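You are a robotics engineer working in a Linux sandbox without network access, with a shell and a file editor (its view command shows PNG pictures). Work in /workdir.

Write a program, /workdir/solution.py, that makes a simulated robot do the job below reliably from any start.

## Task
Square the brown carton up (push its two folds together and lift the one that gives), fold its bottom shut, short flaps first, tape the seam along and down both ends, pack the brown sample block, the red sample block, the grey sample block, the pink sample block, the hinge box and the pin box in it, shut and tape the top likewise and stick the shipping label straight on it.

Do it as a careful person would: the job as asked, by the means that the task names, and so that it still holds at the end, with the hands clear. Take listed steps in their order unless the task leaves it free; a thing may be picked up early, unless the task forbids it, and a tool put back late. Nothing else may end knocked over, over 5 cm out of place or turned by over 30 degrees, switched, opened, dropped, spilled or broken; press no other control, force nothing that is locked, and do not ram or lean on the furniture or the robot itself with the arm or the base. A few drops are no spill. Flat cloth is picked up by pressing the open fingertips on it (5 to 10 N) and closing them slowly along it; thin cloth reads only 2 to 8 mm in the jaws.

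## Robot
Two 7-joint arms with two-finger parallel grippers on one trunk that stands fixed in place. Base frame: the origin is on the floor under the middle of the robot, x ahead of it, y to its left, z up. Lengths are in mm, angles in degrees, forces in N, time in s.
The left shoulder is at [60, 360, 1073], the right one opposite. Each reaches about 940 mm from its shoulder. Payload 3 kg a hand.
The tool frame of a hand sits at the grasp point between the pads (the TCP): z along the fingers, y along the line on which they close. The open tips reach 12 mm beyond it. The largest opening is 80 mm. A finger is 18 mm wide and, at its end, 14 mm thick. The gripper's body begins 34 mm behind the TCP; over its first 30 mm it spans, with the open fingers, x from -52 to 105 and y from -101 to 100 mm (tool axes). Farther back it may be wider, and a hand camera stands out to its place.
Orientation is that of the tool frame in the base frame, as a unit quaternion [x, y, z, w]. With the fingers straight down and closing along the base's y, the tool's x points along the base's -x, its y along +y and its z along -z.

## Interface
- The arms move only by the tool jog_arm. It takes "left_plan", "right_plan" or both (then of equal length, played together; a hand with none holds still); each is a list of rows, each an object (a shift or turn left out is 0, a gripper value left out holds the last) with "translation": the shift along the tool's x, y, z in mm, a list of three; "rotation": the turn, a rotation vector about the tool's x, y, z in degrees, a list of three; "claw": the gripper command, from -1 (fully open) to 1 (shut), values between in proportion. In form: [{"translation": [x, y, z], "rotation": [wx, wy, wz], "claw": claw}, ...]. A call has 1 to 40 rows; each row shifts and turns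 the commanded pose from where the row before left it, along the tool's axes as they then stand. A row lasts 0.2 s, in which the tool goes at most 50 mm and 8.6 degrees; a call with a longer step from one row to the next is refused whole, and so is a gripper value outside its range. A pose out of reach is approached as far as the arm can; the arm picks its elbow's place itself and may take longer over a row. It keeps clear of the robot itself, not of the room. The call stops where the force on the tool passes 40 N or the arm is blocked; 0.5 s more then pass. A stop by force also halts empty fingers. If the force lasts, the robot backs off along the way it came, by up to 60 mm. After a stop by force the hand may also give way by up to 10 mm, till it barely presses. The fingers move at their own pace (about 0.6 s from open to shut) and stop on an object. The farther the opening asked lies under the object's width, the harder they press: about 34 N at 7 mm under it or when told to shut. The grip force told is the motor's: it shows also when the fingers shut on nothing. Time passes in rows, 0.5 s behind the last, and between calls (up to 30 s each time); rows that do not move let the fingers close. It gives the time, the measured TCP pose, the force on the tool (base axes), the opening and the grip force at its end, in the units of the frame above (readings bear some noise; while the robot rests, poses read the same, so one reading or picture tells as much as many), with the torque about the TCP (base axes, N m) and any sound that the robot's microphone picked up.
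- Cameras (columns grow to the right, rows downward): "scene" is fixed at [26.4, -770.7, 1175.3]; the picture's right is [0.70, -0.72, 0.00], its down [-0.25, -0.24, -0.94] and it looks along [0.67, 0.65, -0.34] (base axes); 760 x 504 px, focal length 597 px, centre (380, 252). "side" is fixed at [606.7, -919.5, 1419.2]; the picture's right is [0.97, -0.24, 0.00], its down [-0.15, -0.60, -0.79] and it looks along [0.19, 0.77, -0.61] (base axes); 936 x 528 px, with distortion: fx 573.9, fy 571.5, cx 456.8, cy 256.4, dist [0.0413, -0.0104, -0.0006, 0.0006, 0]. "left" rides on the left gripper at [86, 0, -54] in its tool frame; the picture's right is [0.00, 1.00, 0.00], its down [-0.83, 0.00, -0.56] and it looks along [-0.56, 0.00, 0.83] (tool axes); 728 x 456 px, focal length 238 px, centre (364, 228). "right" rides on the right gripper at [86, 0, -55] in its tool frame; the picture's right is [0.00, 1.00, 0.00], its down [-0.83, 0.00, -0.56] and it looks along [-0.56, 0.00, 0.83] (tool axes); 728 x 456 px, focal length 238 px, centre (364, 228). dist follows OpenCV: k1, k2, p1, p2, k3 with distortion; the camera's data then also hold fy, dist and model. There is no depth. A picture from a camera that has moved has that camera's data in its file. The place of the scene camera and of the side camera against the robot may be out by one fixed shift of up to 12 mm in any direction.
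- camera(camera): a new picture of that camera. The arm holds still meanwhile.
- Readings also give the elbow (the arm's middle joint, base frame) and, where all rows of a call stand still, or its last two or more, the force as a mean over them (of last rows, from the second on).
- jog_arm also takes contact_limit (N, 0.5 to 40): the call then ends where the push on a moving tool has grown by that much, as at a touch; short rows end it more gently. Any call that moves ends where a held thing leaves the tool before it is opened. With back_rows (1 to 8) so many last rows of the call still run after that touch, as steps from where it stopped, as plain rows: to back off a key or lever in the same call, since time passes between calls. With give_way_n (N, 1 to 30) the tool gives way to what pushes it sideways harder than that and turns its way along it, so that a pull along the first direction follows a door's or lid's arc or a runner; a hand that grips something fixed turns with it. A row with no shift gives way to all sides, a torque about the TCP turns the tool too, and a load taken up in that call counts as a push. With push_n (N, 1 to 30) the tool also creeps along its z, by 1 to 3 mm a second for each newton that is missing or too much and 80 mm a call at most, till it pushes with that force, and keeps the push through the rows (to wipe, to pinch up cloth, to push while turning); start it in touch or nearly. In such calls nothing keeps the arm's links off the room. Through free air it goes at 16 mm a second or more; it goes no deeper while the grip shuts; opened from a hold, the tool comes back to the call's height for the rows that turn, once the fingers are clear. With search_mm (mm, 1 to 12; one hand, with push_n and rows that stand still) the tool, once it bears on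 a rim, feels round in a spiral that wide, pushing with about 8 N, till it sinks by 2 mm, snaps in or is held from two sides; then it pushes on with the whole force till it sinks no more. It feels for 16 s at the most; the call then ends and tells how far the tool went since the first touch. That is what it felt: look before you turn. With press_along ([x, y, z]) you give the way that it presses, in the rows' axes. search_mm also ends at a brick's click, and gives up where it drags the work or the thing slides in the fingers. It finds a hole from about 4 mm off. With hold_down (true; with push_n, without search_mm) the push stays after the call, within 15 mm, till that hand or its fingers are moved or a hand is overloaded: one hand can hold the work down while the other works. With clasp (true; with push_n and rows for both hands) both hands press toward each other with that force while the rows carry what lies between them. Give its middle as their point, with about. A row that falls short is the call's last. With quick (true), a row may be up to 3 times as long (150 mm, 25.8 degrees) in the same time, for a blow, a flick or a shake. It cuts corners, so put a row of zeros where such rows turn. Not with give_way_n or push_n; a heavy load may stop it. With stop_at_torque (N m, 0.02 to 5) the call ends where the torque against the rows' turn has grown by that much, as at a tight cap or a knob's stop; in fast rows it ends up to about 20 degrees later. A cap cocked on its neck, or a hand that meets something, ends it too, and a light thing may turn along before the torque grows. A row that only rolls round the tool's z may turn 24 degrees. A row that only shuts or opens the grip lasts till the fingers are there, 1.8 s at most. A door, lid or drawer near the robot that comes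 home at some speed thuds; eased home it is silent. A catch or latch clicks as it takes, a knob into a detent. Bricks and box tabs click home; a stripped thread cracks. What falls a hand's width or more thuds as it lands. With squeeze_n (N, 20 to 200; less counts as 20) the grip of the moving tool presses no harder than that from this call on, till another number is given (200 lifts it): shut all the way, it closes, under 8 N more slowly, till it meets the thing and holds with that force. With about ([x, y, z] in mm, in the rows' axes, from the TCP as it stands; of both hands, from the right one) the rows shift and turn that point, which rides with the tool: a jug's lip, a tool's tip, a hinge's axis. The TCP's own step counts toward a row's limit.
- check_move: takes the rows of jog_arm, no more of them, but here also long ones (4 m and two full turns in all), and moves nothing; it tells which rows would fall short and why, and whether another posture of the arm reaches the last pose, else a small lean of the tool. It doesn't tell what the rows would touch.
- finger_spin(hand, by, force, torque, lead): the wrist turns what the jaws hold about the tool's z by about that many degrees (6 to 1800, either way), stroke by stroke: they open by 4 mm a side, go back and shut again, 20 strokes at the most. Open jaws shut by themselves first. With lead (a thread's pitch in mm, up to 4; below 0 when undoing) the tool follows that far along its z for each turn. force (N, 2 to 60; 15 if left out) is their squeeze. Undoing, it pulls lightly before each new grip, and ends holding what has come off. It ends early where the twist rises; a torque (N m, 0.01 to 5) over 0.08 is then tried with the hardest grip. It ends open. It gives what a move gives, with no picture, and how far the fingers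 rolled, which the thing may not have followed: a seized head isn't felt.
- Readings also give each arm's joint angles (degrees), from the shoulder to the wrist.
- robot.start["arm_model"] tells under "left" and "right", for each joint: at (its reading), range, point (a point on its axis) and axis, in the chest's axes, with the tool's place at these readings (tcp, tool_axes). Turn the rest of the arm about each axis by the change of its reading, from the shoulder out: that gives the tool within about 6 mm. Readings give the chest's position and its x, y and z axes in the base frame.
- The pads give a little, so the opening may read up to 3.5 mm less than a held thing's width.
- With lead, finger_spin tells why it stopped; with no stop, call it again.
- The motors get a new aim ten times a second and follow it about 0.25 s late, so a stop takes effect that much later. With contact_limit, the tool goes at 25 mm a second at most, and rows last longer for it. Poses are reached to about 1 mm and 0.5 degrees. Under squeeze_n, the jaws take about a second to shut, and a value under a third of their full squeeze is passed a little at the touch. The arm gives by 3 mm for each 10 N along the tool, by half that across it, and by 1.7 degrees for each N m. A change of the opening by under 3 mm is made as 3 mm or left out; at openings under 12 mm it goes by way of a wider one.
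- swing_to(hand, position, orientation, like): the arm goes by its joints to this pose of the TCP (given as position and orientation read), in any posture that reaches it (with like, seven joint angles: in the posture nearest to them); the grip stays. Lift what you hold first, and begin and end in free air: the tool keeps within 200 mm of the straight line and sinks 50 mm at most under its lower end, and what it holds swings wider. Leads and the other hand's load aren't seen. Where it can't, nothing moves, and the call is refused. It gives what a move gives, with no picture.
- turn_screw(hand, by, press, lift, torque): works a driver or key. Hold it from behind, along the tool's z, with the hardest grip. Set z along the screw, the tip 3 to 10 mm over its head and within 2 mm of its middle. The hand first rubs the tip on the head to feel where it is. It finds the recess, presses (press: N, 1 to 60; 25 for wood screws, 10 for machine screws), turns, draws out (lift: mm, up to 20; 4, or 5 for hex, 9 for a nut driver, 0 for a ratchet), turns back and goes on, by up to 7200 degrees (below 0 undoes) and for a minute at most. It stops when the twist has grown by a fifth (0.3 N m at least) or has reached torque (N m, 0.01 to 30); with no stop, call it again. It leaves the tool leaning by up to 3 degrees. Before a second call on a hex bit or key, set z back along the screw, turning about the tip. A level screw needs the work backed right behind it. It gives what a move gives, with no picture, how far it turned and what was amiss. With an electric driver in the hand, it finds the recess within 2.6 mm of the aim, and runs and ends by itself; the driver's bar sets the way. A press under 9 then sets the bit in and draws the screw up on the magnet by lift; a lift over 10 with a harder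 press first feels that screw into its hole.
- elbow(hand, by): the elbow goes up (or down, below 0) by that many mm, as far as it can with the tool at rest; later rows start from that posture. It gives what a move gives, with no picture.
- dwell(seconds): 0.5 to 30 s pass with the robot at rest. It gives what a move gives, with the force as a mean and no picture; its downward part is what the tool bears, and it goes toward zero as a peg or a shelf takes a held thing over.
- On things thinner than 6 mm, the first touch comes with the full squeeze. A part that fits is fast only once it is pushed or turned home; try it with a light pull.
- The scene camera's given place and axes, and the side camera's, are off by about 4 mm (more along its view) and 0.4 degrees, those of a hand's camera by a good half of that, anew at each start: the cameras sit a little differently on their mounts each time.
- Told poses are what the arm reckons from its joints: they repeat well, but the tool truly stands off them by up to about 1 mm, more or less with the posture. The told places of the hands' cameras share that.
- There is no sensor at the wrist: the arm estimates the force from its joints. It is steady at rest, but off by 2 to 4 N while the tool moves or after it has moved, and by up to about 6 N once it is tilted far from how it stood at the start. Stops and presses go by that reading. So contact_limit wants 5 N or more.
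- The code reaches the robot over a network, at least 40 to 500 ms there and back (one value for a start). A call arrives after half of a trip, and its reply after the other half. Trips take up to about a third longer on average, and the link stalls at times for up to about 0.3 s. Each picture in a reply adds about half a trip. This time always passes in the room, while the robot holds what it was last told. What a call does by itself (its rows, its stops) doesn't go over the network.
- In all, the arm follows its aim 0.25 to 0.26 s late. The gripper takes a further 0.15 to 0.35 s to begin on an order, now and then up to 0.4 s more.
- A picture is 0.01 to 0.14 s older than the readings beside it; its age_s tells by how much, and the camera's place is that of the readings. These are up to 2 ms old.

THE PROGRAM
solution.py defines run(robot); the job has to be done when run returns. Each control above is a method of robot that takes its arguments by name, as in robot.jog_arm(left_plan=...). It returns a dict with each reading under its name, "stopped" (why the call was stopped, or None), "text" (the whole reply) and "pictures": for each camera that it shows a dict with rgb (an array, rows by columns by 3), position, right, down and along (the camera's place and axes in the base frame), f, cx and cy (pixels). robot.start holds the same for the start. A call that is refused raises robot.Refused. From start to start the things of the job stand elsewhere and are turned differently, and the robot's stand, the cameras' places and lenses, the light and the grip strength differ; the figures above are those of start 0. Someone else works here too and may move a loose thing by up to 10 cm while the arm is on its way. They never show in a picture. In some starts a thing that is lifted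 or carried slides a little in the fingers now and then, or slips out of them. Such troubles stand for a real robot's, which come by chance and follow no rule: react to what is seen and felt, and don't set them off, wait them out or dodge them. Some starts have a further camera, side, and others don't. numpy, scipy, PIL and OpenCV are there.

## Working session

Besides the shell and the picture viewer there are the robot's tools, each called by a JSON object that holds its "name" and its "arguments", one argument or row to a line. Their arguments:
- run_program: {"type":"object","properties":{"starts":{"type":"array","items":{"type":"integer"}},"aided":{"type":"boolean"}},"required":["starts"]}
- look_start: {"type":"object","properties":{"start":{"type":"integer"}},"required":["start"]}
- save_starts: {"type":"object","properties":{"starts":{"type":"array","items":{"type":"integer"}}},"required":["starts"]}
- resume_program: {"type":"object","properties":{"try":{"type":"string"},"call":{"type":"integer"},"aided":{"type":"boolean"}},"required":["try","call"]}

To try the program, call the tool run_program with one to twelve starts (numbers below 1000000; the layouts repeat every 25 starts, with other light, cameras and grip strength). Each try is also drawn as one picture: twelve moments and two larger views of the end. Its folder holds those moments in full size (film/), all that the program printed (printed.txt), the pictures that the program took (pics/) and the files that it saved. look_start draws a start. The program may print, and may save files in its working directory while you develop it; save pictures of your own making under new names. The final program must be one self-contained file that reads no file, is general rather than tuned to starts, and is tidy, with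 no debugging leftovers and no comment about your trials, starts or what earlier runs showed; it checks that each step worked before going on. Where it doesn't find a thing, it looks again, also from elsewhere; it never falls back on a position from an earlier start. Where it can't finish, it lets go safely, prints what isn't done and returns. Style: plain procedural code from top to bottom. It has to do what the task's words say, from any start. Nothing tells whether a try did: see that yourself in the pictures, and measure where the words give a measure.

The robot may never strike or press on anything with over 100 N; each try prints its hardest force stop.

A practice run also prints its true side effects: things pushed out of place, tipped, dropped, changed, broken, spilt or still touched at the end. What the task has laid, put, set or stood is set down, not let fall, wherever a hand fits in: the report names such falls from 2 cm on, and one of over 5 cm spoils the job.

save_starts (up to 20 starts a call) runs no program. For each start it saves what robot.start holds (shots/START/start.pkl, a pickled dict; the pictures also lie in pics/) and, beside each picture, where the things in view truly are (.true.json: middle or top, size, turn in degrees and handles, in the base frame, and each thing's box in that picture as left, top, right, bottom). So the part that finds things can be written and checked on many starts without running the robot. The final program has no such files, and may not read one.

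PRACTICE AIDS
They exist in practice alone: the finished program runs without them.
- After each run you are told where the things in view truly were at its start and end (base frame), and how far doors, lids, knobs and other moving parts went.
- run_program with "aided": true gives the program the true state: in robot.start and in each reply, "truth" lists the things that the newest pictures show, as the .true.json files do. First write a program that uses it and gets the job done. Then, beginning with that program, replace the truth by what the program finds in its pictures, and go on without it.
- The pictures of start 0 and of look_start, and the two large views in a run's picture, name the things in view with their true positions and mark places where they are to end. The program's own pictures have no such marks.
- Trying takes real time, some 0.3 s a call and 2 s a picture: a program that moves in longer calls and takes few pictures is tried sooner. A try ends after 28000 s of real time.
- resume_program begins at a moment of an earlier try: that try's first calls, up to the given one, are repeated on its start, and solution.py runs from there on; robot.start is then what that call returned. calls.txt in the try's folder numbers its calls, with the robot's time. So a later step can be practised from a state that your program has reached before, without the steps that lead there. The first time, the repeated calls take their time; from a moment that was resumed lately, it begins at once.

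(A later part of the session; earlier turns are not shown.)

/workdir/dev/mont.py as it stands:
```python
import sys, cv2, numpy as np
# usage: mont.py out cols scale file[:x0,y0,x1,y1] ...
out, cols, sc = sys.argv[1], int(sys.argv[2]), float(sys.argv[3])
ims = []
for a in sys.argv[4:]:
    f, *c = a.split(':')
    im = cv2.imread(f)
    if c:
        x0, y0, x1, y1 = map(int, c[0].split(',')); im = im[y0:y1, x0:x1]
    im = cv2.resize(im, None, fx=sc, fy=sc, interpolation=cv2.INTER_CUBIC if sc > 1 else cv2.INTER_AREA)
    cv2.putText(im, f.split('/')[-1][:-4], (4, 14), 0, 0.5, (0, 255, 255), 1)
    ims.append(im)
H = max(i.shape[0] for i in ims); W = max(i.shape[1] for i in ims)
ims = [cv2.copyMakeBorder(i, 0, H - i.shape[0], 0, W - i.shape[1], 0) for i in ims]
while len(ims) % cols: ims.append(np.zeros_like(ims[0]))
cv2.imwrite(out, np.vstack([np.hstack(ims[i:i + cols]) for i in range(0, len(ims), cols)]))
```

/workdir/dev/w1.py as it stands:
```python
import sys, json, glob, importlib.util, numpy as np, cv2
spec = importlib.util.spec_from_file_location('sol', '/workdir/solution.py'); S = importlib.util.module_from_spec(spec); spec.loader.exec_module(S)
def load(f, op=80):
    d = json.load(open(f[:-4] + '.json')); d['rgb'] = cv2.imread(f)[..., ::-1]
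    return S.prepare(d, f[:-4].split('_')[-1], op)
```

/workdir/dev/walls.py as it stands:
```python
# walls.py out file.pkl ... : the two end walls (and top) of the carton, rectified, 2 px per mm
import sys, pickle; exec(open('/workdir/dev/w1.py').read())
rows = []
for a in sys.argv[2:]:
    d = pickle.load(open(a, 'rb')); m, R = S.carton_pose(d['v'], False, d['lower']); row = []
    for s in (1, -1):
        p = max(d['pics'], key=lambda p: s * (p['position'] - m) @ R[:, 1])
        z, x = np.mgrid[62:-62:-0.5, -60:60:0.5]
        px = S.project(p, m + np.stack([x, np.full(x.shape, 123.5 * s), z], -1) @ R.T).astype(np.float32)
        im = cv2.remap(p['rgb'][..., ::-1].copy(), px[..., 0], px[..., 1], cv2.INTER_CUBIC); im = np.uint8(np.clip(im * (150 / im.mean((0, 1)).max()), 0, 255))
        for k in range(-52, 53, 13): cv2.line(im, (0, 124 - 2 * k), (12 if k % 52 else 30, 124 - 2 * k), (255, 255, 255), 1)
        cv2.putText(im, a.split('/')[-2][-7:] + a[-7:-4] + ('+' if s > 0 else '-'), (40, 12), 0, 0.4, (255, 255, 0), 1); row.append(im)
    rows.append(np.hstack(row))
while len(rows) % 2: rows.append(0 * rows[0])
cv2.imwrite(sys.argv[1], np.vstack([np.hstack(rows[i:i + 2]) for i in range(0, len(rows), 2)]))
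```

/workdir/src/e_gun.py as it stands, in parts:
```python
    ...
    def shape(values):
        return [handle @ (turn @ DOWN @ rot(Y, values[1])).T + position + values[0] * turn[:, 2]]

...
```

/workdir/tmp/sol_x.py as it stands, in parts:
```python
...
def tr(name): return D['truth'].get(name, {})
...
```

```bash
cd /workdir && cat > dev/tr.sh <<'E'
#!/bin/bash
# tr.sh run from to : compact trace
awk -v a=$2 -v b=$3 '$1>=a && $1<=b' /workdir/runs/$1/trace.txt | grep -v " settle " | sed 's/ T\[[^]]*\]//g; s/, /,/g; s/the force on the tool//; s/(the readings.*//' | cut -c1-${4:-190}
E
bash dev/tr.sh 069_start5 84 118; echo; bash dev/tr.sh 069_start5 184 202; echo; bash dev/tr.sh 069_start13 104 149
```

```text
85 183.2 hold_flaps_shut [628,-181,1066] F[-0.2,-1.4,-1.2] o36.0 q[35,30,11,88,-11,33,10] | [682,-370,1058] F[1.7,-0.7,0.7] o0.0 q[-40,8,36,118,27,42,-72]  
86 185.2 hold_flaps_shut [623,-188,997] F[-1.7,-0.5,0.3] o36.1 q[37,34,9,91,-13,25,12] | [689,-362,989] F[2.4,-0.8,0.8] o0.0 q[-40,16,39,120,24,32,-72]  
87 188.4 hold_flaps_shut [715,-332,944] F[-1.4,0.1,15.8] o0.0 q[-33,25,35,117,18,26,-67]  
88 191.7 hold_flaps_shut [605,-208,943] F[-2.4,1.7,15.8] o35.9 q[41,39,6,91,-16,20,17]  
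89 194.1 hold_flaps_shut [745,-358,1046] F[1.1,0.1,1.1] o0.0 q[-35,21,34,105,16,41,-64]  
90 196.2 hold_flaps_shut [689,-440,1130] F[0.7,0.5,1.2] o0.0 q[-41,19,35,89,4,78,-102]  
93 202.7 take_gun [661,-759,921] F[1.0,0.2,1.1] o49.7 q[-39,40,7,82,-5,58,-31]  
95 204.3 take_gun [693,-758,806] F[-1.4,0.0,0.3] o49.7 q[-36,56,6,72,-6,52,-30]  
96 206.5 take_gun [693,-758,771] F[-0.2,0.7,0.4] o49.7 q[-36,60,6,71,-6,50,-30]  
97 208.3 take_gun [693,-758,772] F[-1.1,2.2,4.0] o22.0 q[-36,60,6,71,-6,50,-30]  
99 210.5 take_gun [693,-758,816] F[0.6,1.6,-3.2] o22.0 q[-36,54,6,73,-6,53,-30]  
101 212.1 bring_gun [693,-758,915] F[-0.7,0.8,-4.1] o22.0 q[-38,46,8,73,-7,62,-29]  
102 220.3 bring_gun [911,-443,1128] F[5.1,-1.2,-3.0] o22.0 q[-33,55,33,58,72,58,100]  
103 222.7 bring_gun [759,-383,1145] F[4.5,-1.1,-2.5] o22.0 q[-53,23,44,107,92,60,54]  
105 226.2 bring_gun [759,-382,1112] F[5.9,-1.1,0.8] o22.0 q[-54,27,44,107,92,59,51] stopped in row 14 (right hand):  changed by as much as was asked; the 
106 227.6 bring_gun [604,-210,943] F[-3.0,2.2,15.4] o36.0 q[41,39,6,92,-16,19,17] | [758,-382,1132] F[5.6,-0.5,-3.5] o22.0 q[-54,25,45,107,92,60,52]  
107 232.2 roll [902,-437,987] F[5.6,-1.1,-2.1] o22.0 q[-34,64,33,62,75,59,95]  
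109 235.4 roll [891,-429,1007] F[11.9,-5.5,-3.8] o22.2 q[-36,59,34,68,77,57,92]  heard: rip
110 236.8 roll [891,-430,1025] F[10.1,-5.8,-4.1] o22.2 q[-36,58,34,68,77,57,94]  heard: rip
111 238.4 roll [891,-429,1045] F[10.2,-4.0,-3.2] o22.2 q[-36,56,34,69,77,57,96]  heard: rip
112 244.1 roll [805,-360,1119] F[6.4,-1.1,-3.2] o22.0 q[-46,33,43,98,89,54,54]  heard: rip
114 246.6 roll [798,-356,1113] F[6.5,-0.5,4.7] o22.0 q[-47,32,44,100,91,54,51]  
115 248.2 roll [782,-344,1113] F[7.6,-0.7,5.3] o22.0 q[-50,30,47,104,93,53,49]  heard: rip
116 249.8 roll [766,-332,1113] F[5.5,-0.2,5.0] o22.0 q[-51,27,48,108,96,54,48]  heard: rip
117 251.4 roll [751,-319,1113] F[5.0,0.3,3.6] o22.0 q[-52,24,49,112,99,55,46]  heard: rip
118 253.1 roll [735,-307,1113] F[6.1,-1.9,4.1] o22.0 q[-53,21,50,115,101,56,44]  heard: rip

184 384.2 hold_flaps_shut [614,-206,943] F[-1.2,0.0,5.5] o36.0 q[26,43,23,88,-35,25,26] | [720,-334,950] F[0.8,-0.3,0.8] o0.0 q[-32,25,34,116,18,26,-66]  
185 386.4 hold_flaps_shut [721,-334,944] F[-0.1,-0.5,14.3] o0.0 q[-32,26,33,116,18,25,-66]  
186 388.7 hold_flaps_shut [614,-206,943] F[-6.2,4.7,30.3] o35.9 q[26,43,22,88,-36,24,26]  
187 391.9 hold_flaps_shut [751,-360,1045] F[0.2,0.5,0.9] o0.0 q[-32,21,32,104,16,41,-62]  
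188 393.9 hold_flaps_shut [693,-440,1130] F[1.4,0.4,0.3] o0.0 q[-40,20,34,88,4,79,-102]  
192 398.8 back_off [616,-207,1079] F[0.0,-0.3,-0.1] o36.0 q[23,34,29,83,-27,39,18]  
193 400.9 back_off [694,-441,1133] F[0.8,0.8,0.1] o30.0 q[-40,20,33,87,4,79,-101]  
194 403.6 find_carton [626,-38,1123] F[-1.1,-2.5,-1.9] o36.0 q[-7,23,47,92,-6,58,-37] | [625,-507,1142] F[1.6,0.2,0.9] o30.0 q[-48,5,29,103,16,74,-99]  
197 408.4 hold_flaps_shut [614,-205,1004] F[-3.2,0.0,-1.8] o36.0 q[26,37,23,88,-28,30,21] | [720,-334,1022] F[0.2,-0.7,1.3] o0.0 q[-32,17,33,113,20,35,-65]  
198 410.5 hold_flaps_shut [613,-205,943] F[-3.4,2.4,18.4] o36.0 q[29,42,19,89,-31,23,24] | [721,-333,950] F[1.4,-1.1,1.2] o0.0 q[-32,25,34,115,18,26,-66]  
199 412.8 hold_flaps_shut [721,-333,944] F[-1.0,-0.7,13.2] o0.0 q[-32,26,33,116,18,25,-66]  
200 415.1 hold_flaps_shut [613,-206,943] F[-1.3,-2.0,4.7] o36.0 q[29,42,19,89,-32,22,25] stopped in row 8 (left hand):  passed its limit at 47 N 
202 418.4 back_off [614,-206,1085] F[-0.9,-2.5,-1.3] o36.0 q[26,32,25,84,-24,37,18]  left hand out of reach,approached as far as the arm can: row 8 (row 8: the arm would meet the other arm; 

105 241.0 bring_gun [760,-379,1114] F[0.1,-0.2,-1.8] o22.0 q[-51,26,41,107,93,61,51] stopped in row 13 (right hand):  changed by as much as was asked; the 
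106 242.5 bring_gun [608,-203,944] F[-3.3,3.8,16.9] o36.0 q[39,39,8,92,-19,19,18] | [759,-379,1134] F[1.7,-0.2,-5.5] o22.0 q[-51,24,42,107,93,61,53]  
107 247.4 roll [906,-430,988] F[2.7,0.2,-4.7] o22.0 q[-32,65,31,59,76,60,96]  
109 250.8 roll [895,-424,1009] F[4.6,-3.8,-6.0] o22.4 q[-34,59,32,66,78,58,94]  heard: rip
110 252.3 roll [895,-423,1026] F[2.7,-3.9,-5.6] o22.6 q[-34,58,32,67,78,58,95]  heard: rip
111 254.0 roll [895,-423,1046] F[4.2,-3.5,-6.2] o22.6 q[-34,56,32,67,78,58,97]  heard: rip
112 259.8 roll [807,-355,1121] F[1.2,-2.4,-3.4] o22.0 q[-44,33,40,97,90,55,54]  
114 262.5 roll [800,-351,1115] F[2.9,-1.6,0.8] o22.0 q[-44,32,41,99,91,55,53]  heard: rip
115 264.3 roll [785,-340,1114] F[2.5,-1.0,1.5] o22.0 q[-46,29,42,103,94,55,51]  heard: rip
116 266.0 roll [768,-327,1114] F[1.0,-2.6,1.8] o22.0 q[-47,26,43,107,96,56,49]  heard: rip
117 267.7 roll [752,-315,1114] F[2.6,-1.7,2.7] o22.0 q[-48,23,44,111,99,56,48]  heard: rip
118 269.4 roll [736,-303,1114] F[2.1,0.2,5.0] o22.0 q[-49,20,45,115,102,57,46]  heard: rip
119 271.2 roll [720,-291,1114] F[2.8,0.7,3.7] o22.0 q[-49,17,46,118,104,58,45]  heard: rip
120 276.7 roll_tape [679,-175,954] F[2.6,-1.6,1.0] o0.0 q[4,68,57,62,-13,54,-97]  
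122 279.3 roll_tape [679,-175,945] F[1.4,0.0,14.0] o0.0 q[4,69,57,62,-13,53,-97]  
123 281.0 roll [704,-279,1114] F[2.8,-1.4,4.8] o22.0 q[-50,13,47,122,107,59,44]  heard: rip
124 282.7 roll [689,-267,1114] F[2.9,-2.3,4.6] o22.0 q[-50,10,48,125,110,61,43]  heard: rip
125 284.5 roll [672,-255,1114] F[2.1,-1.1,3.6] o22.0 q[-50,6,48,128,112,62,43]  heard: rip
126 286.2 roll [657,-242,1114] F[0.6,-2.7,4.4] o22.0 q[-50,3,49,132,115,64,42]  heard: rip
127 287.9 roll [641,-231,1114] F[2.0,-1.8,5.4] o22.0 q[-49,-1,49,135,118,65,42]  heard: rip
128 290.2 roll [616,-212,1112] F[0.7,-1.2,-2.5] o22.0 q[-51,-8,52,140,122,68,43]  heard: rip
129 298.6 roll [469,-101,1035] F[1.5,-0.8,-4.7] o22.0 q[-40,-33,68,163,155,77,-16]  
131 301.1 roll [473,-106,1035] F[0.3,-1.4,-5.1] o22.0 q[-42,-32,69,163,153,78,-17]  
132 302.3 roll [474,-107,1034] F[-2.6,-0.1,-4.4] o22.0 q[-43,-31,68,163,153,78,-16]  heard: rip
133 304.4 roll [476,-107,1005] F[0.0,0.6,-3.9] o22.1 q[-50,-24,75,162,152,79,-24]  heard: rip
134 306.2 roll [476,-108,985] F[1.1,0.8,-4.9] o22.1 q[-57,-14,79,161,149,78,-33]  
135 308.6 roll [478,-109,985] F[-0.5,-0.7,-5.4] o22.2 q[-57,-14,79,161,149,78,-33]  
136 310.9 roll [480,-110,985] F[-1.0,-0.8,-3.4] o22.6 q[-58,-13,79,161,148,78,-34]  
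137 313.2 roll [481,-111,986] F[-0.7,-0.1,-3.7] o22.7 q[-58,-12,79,160,148,78,-34]  
138 315.6 roll [483,-112,986] F[-1.6,2.1,-3.1] o22.8 q[-58,-12,79,160,147,77,-34]  
139 318.0 roll [484,-114,985] F[-0.4,0.5,-3.8] o23.0 q[-59,-11,80,160,147,77,-34]  
140 319.2 roll [483,-113,992] F[0.7,-0.4,-4.3] o23.0 q[-55,-15,76,160,148,78,-32]  
141 322.7 roll [516,-137,1027] F[-6.0,2.8,-2.1] o22.9 q[-52,-16,67,157,141,76,-7]  
142 324.4 roll [524,-142,1034] F[-7.1,3.9,2.9] o23.3 q[-52,-16,66,156,139,76,-3]  
143 325.9 roll [533,-147,1040] F[-11.8,8.0,9.9] o23.9 q[-53,-14,65,154,138,75,2]  
144 327.4 roll [542,-154,1046] F[-11.7,9.0,13.6] o24.6 q[-53,-13,64,152,135,74,6]  
146 330.1 back_off [683,-175,950] F[13.7,-7.2,13.7] o26.9 q[4,69,57,62,-13,53,-98]  
147 332.4 back_off [679,-176,1092] F[2.5,-1.9,-0.4] o30.0 q[7,61,59,52,-10,66,-92]  
148 333.8 back_off [544,-159,1095] F[0.5,-2.9,-4.2] o22.0 q[-48,-25,58,153,136,75,17]  
149 336.0 back_off [617,-139,1095] F[8.4,-1.2,-0.9] o28.5 q[9,42,46,69,-16,72,-44] stopped in row 8 (left hand):  passed its limit at 40 N 
```

```bash
cd /workdir && bash dev/tr.sh 069_start5 119 183 150 | cut -c1-150 | awk 'NR>8' | grep -v hold_flaps; ls runs/069_start13/film; ls runs/069_start5/pics | grep png | tail -32 | tr '\n' ' '
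```

```text
128 272.6 roll [615,-214,1110] F[5.3,0.4,2.4] o22.0 q[-54,-8,55,140,123,68,42]  heard: rip
129 280.9 roll [471,-103,1033] F[5.2,-0.9,-3.2] o22.0 q[-41,-32,69,163,155,77,-17]  
131 283.2 roll [475,-108,1034] F[4.6,0.8,-2.0] o22.0 q[-42,-31,69,163,154,77,-17]  
132 284.2 roll [476,-109,1033] F[4.8,0.5,-2.8] o22.0 q[-43,-31,69,163,154,77,-17]  
133 285.2 roll [477,-109,1033] F[2.3,2.6,-2.4] o22.0 q[-43,-31,68,163,153,77,-17]  heard: rip
134 287.3 roll [479,-110,1003] F[1.7,1.5,0.0] o22.0 q[-51,-22,75,162,152,79,-26]  heard: rip
135 288.9 roll [479,-110,984] F[3.3,1.1,-1.9] o22.0 q[-60,-16,83,161,151,80,-32]  
136 291.1 roll [480,-111,984] F[2.6,3.3,-0.4] o22.1 q[-60,-15,83,161,150,80,-32]  
137 293.3 roll [481,-111,984] F[1.1,2.4,-0.8] o22.1 q[-61,-14,83,161,150,79,-32]  
138 295.6 roll [482,-113,984] F[0.0,3.4,0.1] o22.2 q[-61,-14,82,160,149,79,-33]  
139 297.8 roll [484,-114,984] F[-0.6,2.1,-0.3] o22.4 q[-61,-13,82,160,148,78,-33]  
140 298.8 roll [484,-115,991] F[3.6,0.5,-3.6] o22.4 q[-57,-16,78,161,149,78,-31]  
141 302.3 roll [517,-140,1025] F[-0.2,2.5,1.0] o22.2 q[-54,-16,69,157,142,77,-8]  heard: snap
142 303.7 roll [496,-124,1037] F[4.8,-0.4,-2.8] o22.1 q[-43,-24,63,160,147,76,4]  
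143 307.7 tape_seam [633,95,1117] F[-1.0,-0.1,0.2] o0.0 q[-49,41,80,101,2,63,-108]  
144 312.1 tape_seam [753,-322,1191] F[4.9,-0.9,-2.3] o22.1 q[-52,16,48,109,98,57,54]  
145 318.8 tape_seam [692,-760,972] F[-1.4,1.6,-0.3] o0.0 q[-41,43,13,71,-9,67,-28] stopped in row 30 (right hand): the held thing left the tool; the c
146 319.7 tape_seam [692,-760,971] F[0.0,1.5,0.2] o0.0 q[-41,43,13,71,-10,67,-28]  
147 321.0 put_gun [692,-760,971] F[-0.1,1.3,0.2] o49.8 q[-41,43,13,71,-10,67,-28]  
149 322.3 take_gun [664,-759,921] F[-0.3,2.1,2.0] o49.8 q[-43,41,12,82,-10,59,-29]  
151 323.6 take_gun [664,-759,921] F[-0.5,2.0,2.1] o49.8 q[-43,41,12,82,-10,59,-29]  
154 326.3 back_off [633,94,1120] F[-1.3,-0.3,-2.8] o30.0 q[-49,41,80,101,2,64,-108]  
155 328.8 back_off [663,-759,1099] F[0.4,1.0,-0.3] o49.8 q[-42,34,12,67,-7,80,-31]  
156 331.6 find_carton [625,-32,1142] F[-2.1,-2.0,-0.6] o30.0 q[-14,24,55,92,-9,60,-35] | [623,-501,1140] F[0.1,-1.2,-0.1] o49.8 q[-48,4,29,104,16,74,-
159 337.2 carry_between_hands [574,-179,982] F[0.5,-0.6,-1.5] o60.1 q[25,46,33,70,-24,71,22] | [812,-340,980] F[-0.2,0.7,0.2] o59.8 q[-19,47,33,67,-25
160 338.9 carry_between_hands [574,-179,911] F[-2.7,-1.6,-0.3] o60.1 q[24,50,32,73,-28,64,24] | [813,-340,911] F[0.2,-0.3,0.3] o59.8 q[-19,51,31,71,-2
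162 341.6 carry_between_hands [583,-186,916] F[-8.2,5.4,-2.5] o60.1 q[26,52,32,68,-27,67,23] | [802,-336,919] F[5.7,-5.5,-0.6] o59.9 q[-20,49,32,74,-2
163 343.6 carry_between_hands [588,-181,916] F[-6.8,4.9,-1.8] o60.1 q[24,52,33,69,-28,66,14] | [783,-361,918] F[5.4,-5.4,-1.1] o59.9 q[-23,45,31,81,-2
164 345.3 carry_between_hands [572,-168,912] F[-1.1,-1.0,-1.8] o60.1 q[22,48,34,77,-28,62,16] | [799,-372,911] F[-0.1,-0.3,-0.6] o59.8 q[-22,48,30,76,
165 346.3 carry_between_hands [557,-154,981] F[-2.2,-1.9,-2.6] o60.1 q[19,40,36,82,-24,66,15] | [814,-386,981] F[0.6,-0.8,0.0] o59.8 q[-21,48,30,66,-2
166 349.4 find_carton [624,-34,1142] F[0.0,-1.6,-0.8] o60.1 q[-13,24,54,92,-9,59,-36] | [625,-506,1142] F[0.9,-0.5,0.6] o59.8 q[-46,5,27,103,16,75,-99
178 372.5 back_off [615,-206,1090] F[-1.1,-2.2,1.2] o36.0 q[21,34,32,83,-28,39,19]  
179 374.6 back_off [692,-441,1133] F[-0.4,1.7,-0.2] o30.0 q[-39,19,33,88,5,79,-101]  
180 377.3 find_carton [626,-38,1132] F[-3.1,-3.9,-1.7] o36.0 q[-9,23,50,92,-7,59,-36] | [625,-506,1142] F[0.3,0.0,0.7] o30.0 q[-47,5,28,103,16,74,-99]
00_0s.png
01_19s.png
02_39s.png
03_56s.png
04_84s.png
05_108s.png
06_142s.png
07_176s.png
08_209s.png
09_247s.png
10_299s.png
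11_336s.png
036_right.png 056_left.png 057_right.png 073_left.png 074_right.png 087_left.png 088_right.png 096_left.png 097_right.png 105_left.png 106_right.png 115_left.png 116_right.png 118_right.png 123_right.png 125_right.png 130_right.png 180_right.png 182_right.png 184_right.png 189_left.png 190_right.png 200_left.png 201_right.png 209_left.png 210_right.png 216_left.png 217_right.png 224_left.png 225_right.png 231_left.png 232_right.png 
```

View /workdir/runs/069_start13/film.png

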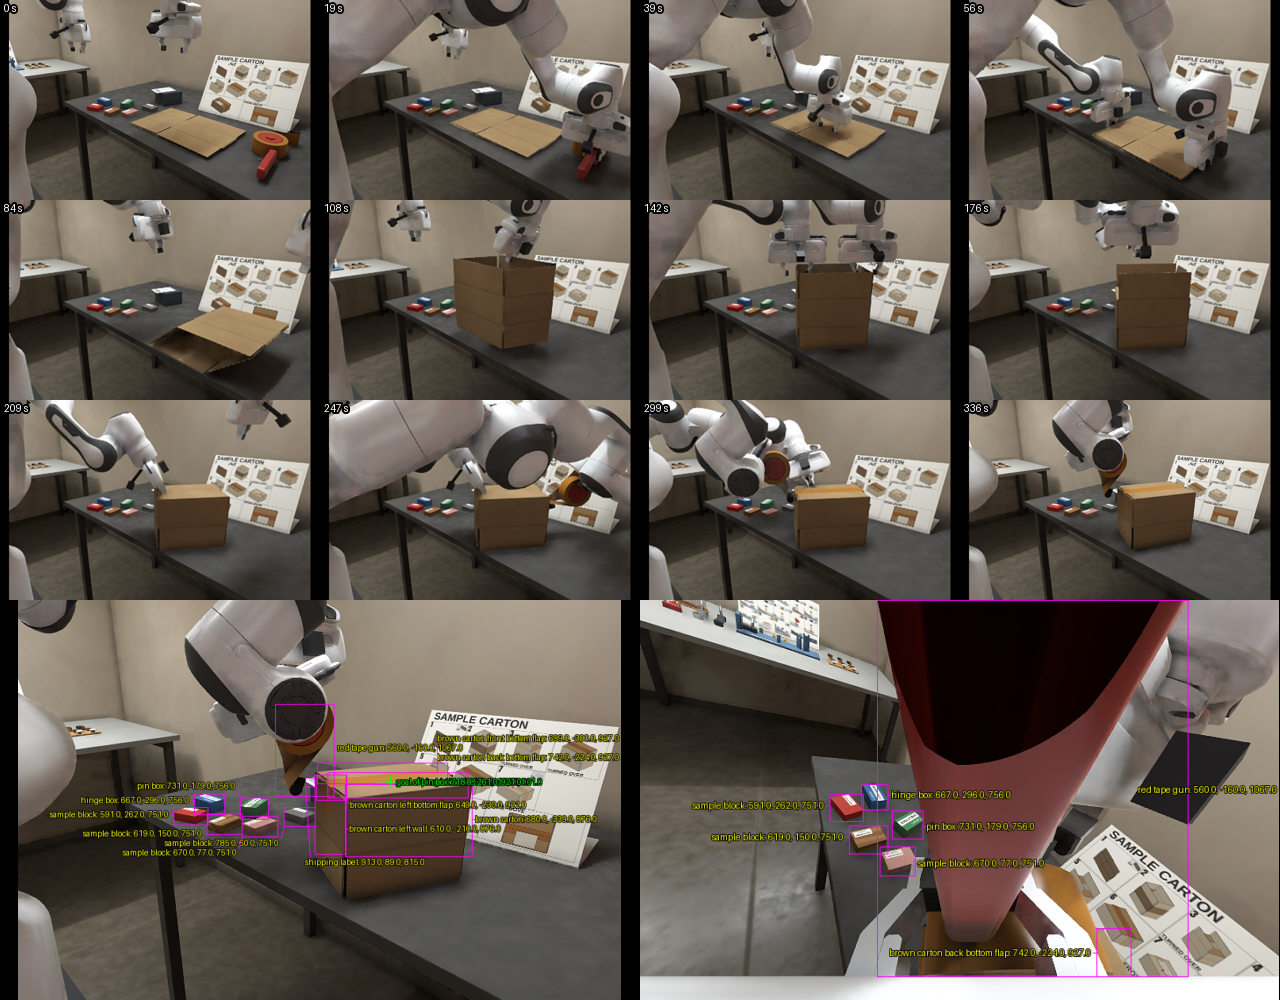

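```bash
cd /workdir && python3 dev/walls.py tmp/a.png runs/069_start5/carton158.pkl $(ls runs/069_start1/carton*.pkl | sed -n 7p) && P=runs/069_start5/pics && python3 dev/mont.py tmp/b.png 2 0.66 $P/180_right.png $P/184_right.png $(ls runs/068_start13/film/*.png | tail -1) $(ls runs/069_start1/film/*.png | tail -1) && python3 - <<'E'
import cv2, numpy as np
a, b = cv2.imread('/workdir/tmp/a.png'), cv2.imread('/workdir/tmp/b.png'); w = max(a.shape[1], b.shape[1])
cv2.imwrite('/workdir/tmp/m.png', np.vstack([cv2.copyMakeBorder(i, 0, 0, 0, w - i.shape[1], 0) for i in (a, b)]))
E
grep -n "held thing" runs/069_start1/trace.txt | cut -c1-250; bash dev/tr.sh 069_start1 210 232 130 | tail -14
```

```text
27:35 54.5 bring_item [633, -22, 880] F[-0.6, 0.2, -1.7] T[-0.01, 0.18, -0.18] o40.1 q[49, 39, -18, 94, 15, 50, 113] stopped in row 3 (left hand): the held thing left the tool; the commanded pose is now the  
197:229 477.2 tape_seam [747, -596, 1031] F[-0.7, 1.1, 0.0] T[-0.02, -0.04, 0.07] o0.0 q[-44, 35, 24, 82, 24, 63, -2] stopped in row 21 (right hand): the held thing left the tool; the commanded pose is now th 
218 447.2 roll [477,-108,1005] F[-5.3,4.8,-2.5] o21.9 q[-50,-24,75,162,152,80,-24]  heard: rip
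219 448.8 roll [478,-109,985] F[-5.2,4.4,-3.1] o21.9 q[-57,-14,80,161,149,78,-33]  
220 451.0 roll [479,-109,986] F[-5.3,3.9,-2.5] o21.9 q[-58,-13,80,161,148,78,-33]  
221 453.3 roll [480,-110,985] F[-7.0,6.4,-2.0] o21.9 q[-58,-12,80,160,148,78,-34]  
222 455.5 roll [482,-112,986] F[-6.2,5.2,-1.6] o22.1 q[-59,-12,80,160,147,78,-34]  
223 457.8 roll [484,-113,985] F[-5.3,4.5,-5.0] o22.1 q[-60,-11,80,160,146,78,-34]  
224 458.8 roll [483,-113,992] F[-5.4,2.8,-5.0] o22.1 q[-55,-15,76,160,148,78,-31]  
225 462.2 roll [517,-138,1027] F[-3.7,3.5,-5.1] o22.1 q[-52,-16,67,156,140,76,-8]  heard: snap
226 463.6 roll [496,-122,1039] F[-1.1,1.8,-3.5] o22.1 q[-43,-23,62,160,146,75,4]  
227 467.4 tape_seam [632,95,1116] F[-4.1,-1.5,-3.1] o0.0 q[-45,30,71,101,15,64,-116]  
228 472.6 tape_seam [756,-317,1195] F[-1.9,1.2,-4.7] o22.1 q[-49,16,46,108,98,57,55]  
229 477.2 tape_seam [747,-596,1031] F[-0.7,1.1,0.0] o0.0 q[-44,35,24,82,24,63,-2] stopped in row 21 (right hand): the held thing l
230 479.6 tape_seam [692,-760,972] F[-0.5,0.2,-0.7] o0.0 q[-40,43,11,70,-8,68,-28]  
231 481.8 put_gun [692,-760,970] F[-0.5,-0.3,-0.7] o50.2 q[-40,43,11,70,-8,68,-28]  
```

View /workdir/tmp/m.png

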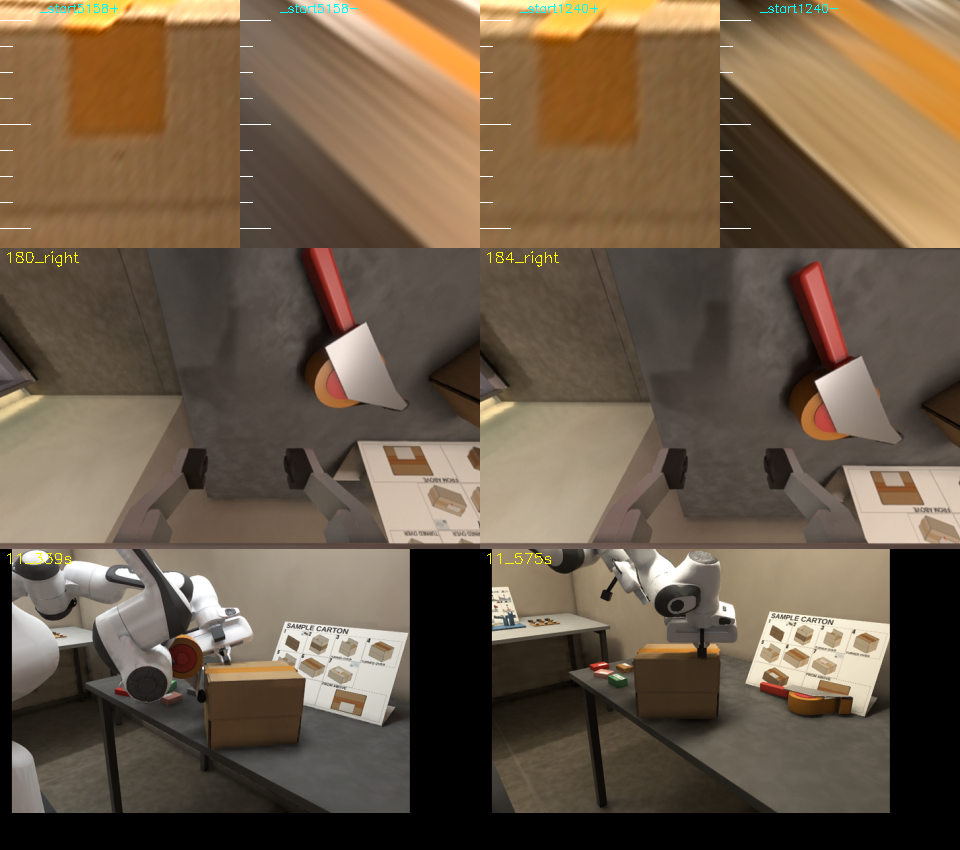

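```bash
cd /workdir && wc -l src/* && cat src/a_base.py src/b_arm.py
```

```text
   71 src/a_base.py
  208 src/b_arm.py
  300 src/c_see.py
   57 src/d_survey.py
   83 src/e_gun.py
  219 src/f_items.py
  128 src/g_square.py
   86 src/h_flaps.py
  118 src/i_tape.py
   61 src/j_turn.py
   48 src/k_pack.py
  101 src/l_label.py
   66 src/m_run.py
 1546 total
"""Erects a flat carton, tapes its bottom, packs it, tapes its top and labels it.

Lengths are in mm, angles in degrees. A pose is a pair (position, rotation matrix) in the base frame.
"""
import re

import cv2
import numpy as np
from scipy.spatial.transform import Rotation

X, Y, Z = np.eye(3)
DOWN = np.diag([-1.0, 1.0, -1.0])
HANDS = ("left", "right")
SIDE = {"left": 1, "right": -1}

TABLE = 740.0
TABLE_FRONT = 535.0

state = {}


class Trouble(Exception):
    """A step that could not be done."""


# ---------------------------------------------------------------- geometry

def vec(*values):
    return np.array(values, float)


def unit(v):
    return np.asarray(v, float) / np.linalg.norm(v)


def sin(angle):
    return np.sin(np.radians(angle))


def cos(angle):
    return np.cos(np.radians(angle))


def wrap(angle, period=360):
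    return (angle + period / 2) % period - period / 2


def rot(axis, angle):
    return Rotation.from_rotvec(unit(axis) * np.radians(angle)).as_matrix()


def tool(z, x):
    """The rotation of a hand whose fingers point along z and whose camera stands out toward x."""
    z = unit(z)
    x = unit(x - z * np.dot(x, z))
    return np.column_stack([x, np.cross(z, x), z])


def cuboid(low, high):
    return np.array([[x, y, z] for x in (low[0], high[0]) for y in (low[1], high[1]) for z in (low[2], high[2])], float)


def disc(centre, radius):
    angles = np.arange(0, 360, 12)
    return np.asarray(centre, float) + radius * np.column_stack([cos(angles), sin(angles), 0 * angles])


def placed(parts, x, y, yaw, z=TABLE):
    turn = rot(Z, yaw)
    return [part @ turn.T + vec(x, y, z) for part in parts]


# ---------------------------------------------------------------- the arms

LINKS = ((0, 333, 0), (0, 0, -90), (0, 316, 90), (82.5, 0, 90), (-82.5, 384, -90), (0, 0, 90), (88, 0, 90))
LOWEST = vec(-164, -99, -164, -174, -164, 1, -164)
HIGHEST = vec(164, 99, 164, -6, 164, 213, 164)
REST = {"left": (vec(560, 150, 1100), DOWN), "right": (vec(540, -600, 1100), DOWN)}


def shoulder(hand):
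    return vec(60, 360 * SIDE[hand], 1073)


def link_angles(hand, readings):
    s = -SIDE[hand]
    return vec(s, 1, s, -1, s, -1, s) * readings + vec(0, 0, 0, 0, 0, 180, 45 * s)


def tool_pose(hand, angles):
    position, turn = shoulder(hand) - 333 * Z, np.eye(3)
    for (offset, length, twist), angle in zip(LINKS, angles):
        position = position + offset * turn[:, 0]
        turn = turn @ rot(X, twist) @ rot(Z, angle)
        position = position + length * turn[:, 2]
    return position + 207 * turn[:, 2], turn @ rot(Z, 180 + 45 * SIDE[hand])


def postures(hand, pose):
    """All sets of link angles that reach the pose, for every second degree of the last joint."""
    def back(turn, angles):
        return turn @ Rotation.from_rotvec(-np.nan_to_num(angles)[:, None] * Z).as_matrix()

    position, turn = pose[:2]
    quarter = rot(X, 90)
    q7 = np.radians(np.arange(-164, 165, 2))
    link6 = back(turn @ rot(Z, -180 - 45 * SIDE[hand]), q7) @ quarter.T
    span = shoulder(hand) - (position - 207 * turn[:, 2] - 88 * link6[:, :, 0])
    span6 = np.einsum("nji,nj->ni", link6, span)
    upper, lower = np.hypot(316, 82.5), np.hypot(384, 82.5)
    found = []
    with np.errstate(invalid="ignore"):
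        q4 = np.arccos((upper ** 2 + lower ** 2 - (span ** 2).sum(1)) / (2 * upper * lower))
        q4 += np.arctan2(316, 82.5) + np.arctan2(384, 82.5) - 2 * np.pi
        across = 82.5 - 82.5 * np.cos(q4) - 316 * np.sin(q4)
        bend = np.arccos((82.5 * np.sin(q4) - 316 * np.cos(q4) - 384) / np.hypot(span6[:, 0], span6[:, 1]))
        for wrist in (1, -1):
            q6 = (np.arctan2(span6[:, 0], span6[:, 1]) + wrist * bend) % (2 * np.pi)
            link5 = back(link6, q6) @ quarter.T
            span5 = np.einsum("nji,nj->ni", link5, span)
            q5 = np.arctan2(-span5[:, 1] / across, span5[:, 0] / across)
            link3 = back(back(link5, q5) @ quarter, q4) @ quarter.T
            for k in (1, -1):
                q1 = np.arctan2(k * link3[:, 1, 2], k * link3[:, 0, 2])
                q2 = k * np.arccos(np.clip(link3[:, 2, 2], -1, 1))
                q3 = np.arctan2(k * link3[:, 2, 1], -k * link3[:, 2, 0])
                found.append(np.degrees(np.column_stack([q1, q2, q3, q4, q5, q6, q7])))
        found = np.vstack(found)
        return found[((found > LOWEST) & (found < HIGHEST)).all(1)]


def joint_room(angles):
    return np.minimum(angles - LOWEST, HIGHEST - angles)


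def reachable(hand, pose):
    """Whether the arm gets there elbow up, with room left in all its joints."""
    found = postures(hand, pose)
    return bool(((joint_room(found).min(1) > 14) & (np.abs(found[:, 2]) < 50) & (np.abs(found[:, 4]) < 90)).any())


def note(reply):
    state["now"].update(reply)
    state["heard"] += " ".join(re.findall(r"heard: (.*)", reply["text"])) + " "
    return reply


def measured(hand):
    now = state["now"]
    return np.array(now[hand + "_position"], float), Rotation.from_quat(now[hand + "_orientation"]).as_matrix()


def opening(hand):
    return state["now"][hand + "_opening"]


def aim(hand):
    """The pose that the hand was last told to take."""
    return state[hand, "aim"]


def shifted(pose, shift, *width):
    return (pose[0] + shift, pose[1], *width)


def rows_to(start, goal, steps):
    spin = Rotation.from_matrix(start[1].T @ goal[1]).as_rotvec() / steps
    rows = []
    for k in range(steps):
        turn = start[1] @ Rotation.from_rotvec(spin * k).as_matrix()
        rows.append({"translation": (turn.T @ (goal[0] - start[0]) / steps).tolist(), "rotation": np.degrees(spin).tolist()})
        if len(goal) > 2:
            rows[-1]["claw"] = float(np.clip(1 - goal[2] / 40, -1, 1))
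    return rows


def move(left=None, right=None, speed=200, turn=40, **options):
    """Leads the hands in step through waypoints (position, rotation[, opening]).

    Gives True if a touch under contact_limit ended the move; any other stop is a Trouble.
    """
    paths = {hand: path if isinstance(path, list) else [path] for hand, path in zip(HANDS, (left, right)) if path}
    count = max(len(path) for path in paths.values())
    paths = {hand: path + path[-1:] * (count - len(path)) for hand, path in paths.items()}
    first = 0
    for _ in range(8):
        rows, waypoint_of_row = {hand: [] for hand in paths}, []
        for i in range(first, count):
            legs = {hand: (path[i - 1] if i > first else aim(hand), path[i]) for hand, path in paths.items()}
            seconds = max(max(np.linalg.norm(b[0] - a[0]) / speed, np.degrees(Rotation.from_matrix(a[1].T @ b[1]).magnitude()) / turn)
                          for a, b in legs.values())
            steps = max(1, int(np.ceil(seconds / 0.2 - 1e-6)))
            waypoint_of_row += [i] * steps
            for hand, (a, b) in legs.items():
                rows[hand] += rows_to(a, b, steps)
        for done in range(0, len(waypoint_of_row), 40):
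            reply = note(state["robot"].jog_arm(**{hand + "_plan": rows[hand][done:done + 40] for hand in rows}, **options))
            stop = reply["stopped"] or "".join(re.findall(r".*out of reach.*", reply["text"]))
            if stop:
                break
        else:
            state.update({(hand, "aim"): path[-1][:2] for hand, path in paths.items()})
            return False
        state.update({(hand, "aim"): measured(hand) for hand in (HANDS if reply["stopped"] else paths)})
        if "as much as was asked" in stop:
            return True
        if "held thing left" not in stop:
            raise Trouble(stop)
        first = waypoint_of_row[min(done + int(re.search(r"row (\d+)", stop).group(1)), len(waypoint_of_row)) - 1]
    raise Trouble("the move was stopped again and again")


def move_both(steps, **options):
    """Like move, for a list of steps that each hold a waypoint for either hand."""
    return move(*([step[hand] for step in steps] for hand in HANDS), **options)


def settle(*hands):
    """Takes the pose of a hand that rests in free air for the one that it was told, which clears errors that add up."""
    note(state["robot"].dwell(seconds=0.5))
    state.update({(hand, "aim"): measured(hand) for hand in hands})


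def grip(hand, width, **options):
    move(**{hand: shifted(aim(hand), 0, width)}, **options)


def glide(hand, goal, like=None):
    """Waypoints to goal along which all joints turn evenly, to the posture nearest to the present one or to like."""
    start = link_angles(hand, state["now"][hand + "_joint angles"])
    found = postures(hand, goal)
    if not len(found):
        raise Trouble(f"the {hand} arm can't reach {np.round(goal[0])}")
    wanted = start if like is None else like
    cost = ((found - wanted) ** 2).sum(1) + 6 * (np.maximum(0, 30 - joint_room(found)) ** 2).sum(1)
    cost += 3 * (found[:, [2, 4]] ** 2).sum(1) * (like is None)
    change = found[cost.argmin()] - start
    steps = int(max(np.abs(change).max() / 7, np.linalg.norm(goal[0] - aim(hand)[0]) / 36)) + 1
    floor = min(goal[0][2], aim(hand)[0][2])
    way = [tool_pose(hand, start + change * k / steps) for k in range(1, steps)]
    return [(np.maximum(position, (-np.inf, -np.inf, floor)), turn, *goal[2:]) for position, turn in way] + [goal]


def travel(left=None, right=None, like=(None, None), **options):
    """Takes the hands through free air."""
    move(*(goal and glide(hand, goal, posture) for hand, goal, posture in zip(HANDS, (left, right), like)), speed=240, turn=42, **options)


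def rise(hand, z, **options):
    position, turn = aim(hand)
    if position[2] < z:
        move(**{hand: (vec(*position[:2], z), turn)}, **options)


def facing(eye, target):
    """The pose that puts a hand's camera at eye, looking at target."""
    along = unit(np.subtract(target, eye))
    right = unit(np.cross(Z, along))
    turn = np.column_stack([right, np.cross(along, right), along]) @ np.array([unit(MOUNT[key]) for key in AXES])
    return eye - turn @ MOUNT["position"], turn


def arm_shape(hand):
    """The fingers, the gripper, the wrist and the forearm, generously."""
    position, turn = measured(hand)
    half = opening(hand) / 2
    parts = [cuboid((-13, s * (half - 4), -36), (13, s * (half + 22), 16)) for s in (1, -1)]
    parts += [cuboid((-36, -105, -108), (36, 105, -30)), cuboid((-56, -26, -100), (109, 26, -30)), cuboid((-60, -60, -290), (60, 60, -100))]
    ball = cuboid((-80, -80, -80), (80, 80, 80))
    return [part @ turn.T + position for part in parts] + [np.vstack([ball + position - 230 * turn[:, 2], ball + state["now"][hand + "_elbow"]])]


def look(hand):
    """A picture from a hand's camera, with the other arm masked out."""
    pic = prepare(note(state["robot"].camera(camera=hand))["pictures"][hand], hand, opening(hand))
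    ahead = [part for part in arm_shape(HANDS[hand == "left"]) if ((part - pic["position"]) @ pic["along"]).min() > 10]
    pic["free"] *= silhouette(pic, ahead) == 0
    return pic
```

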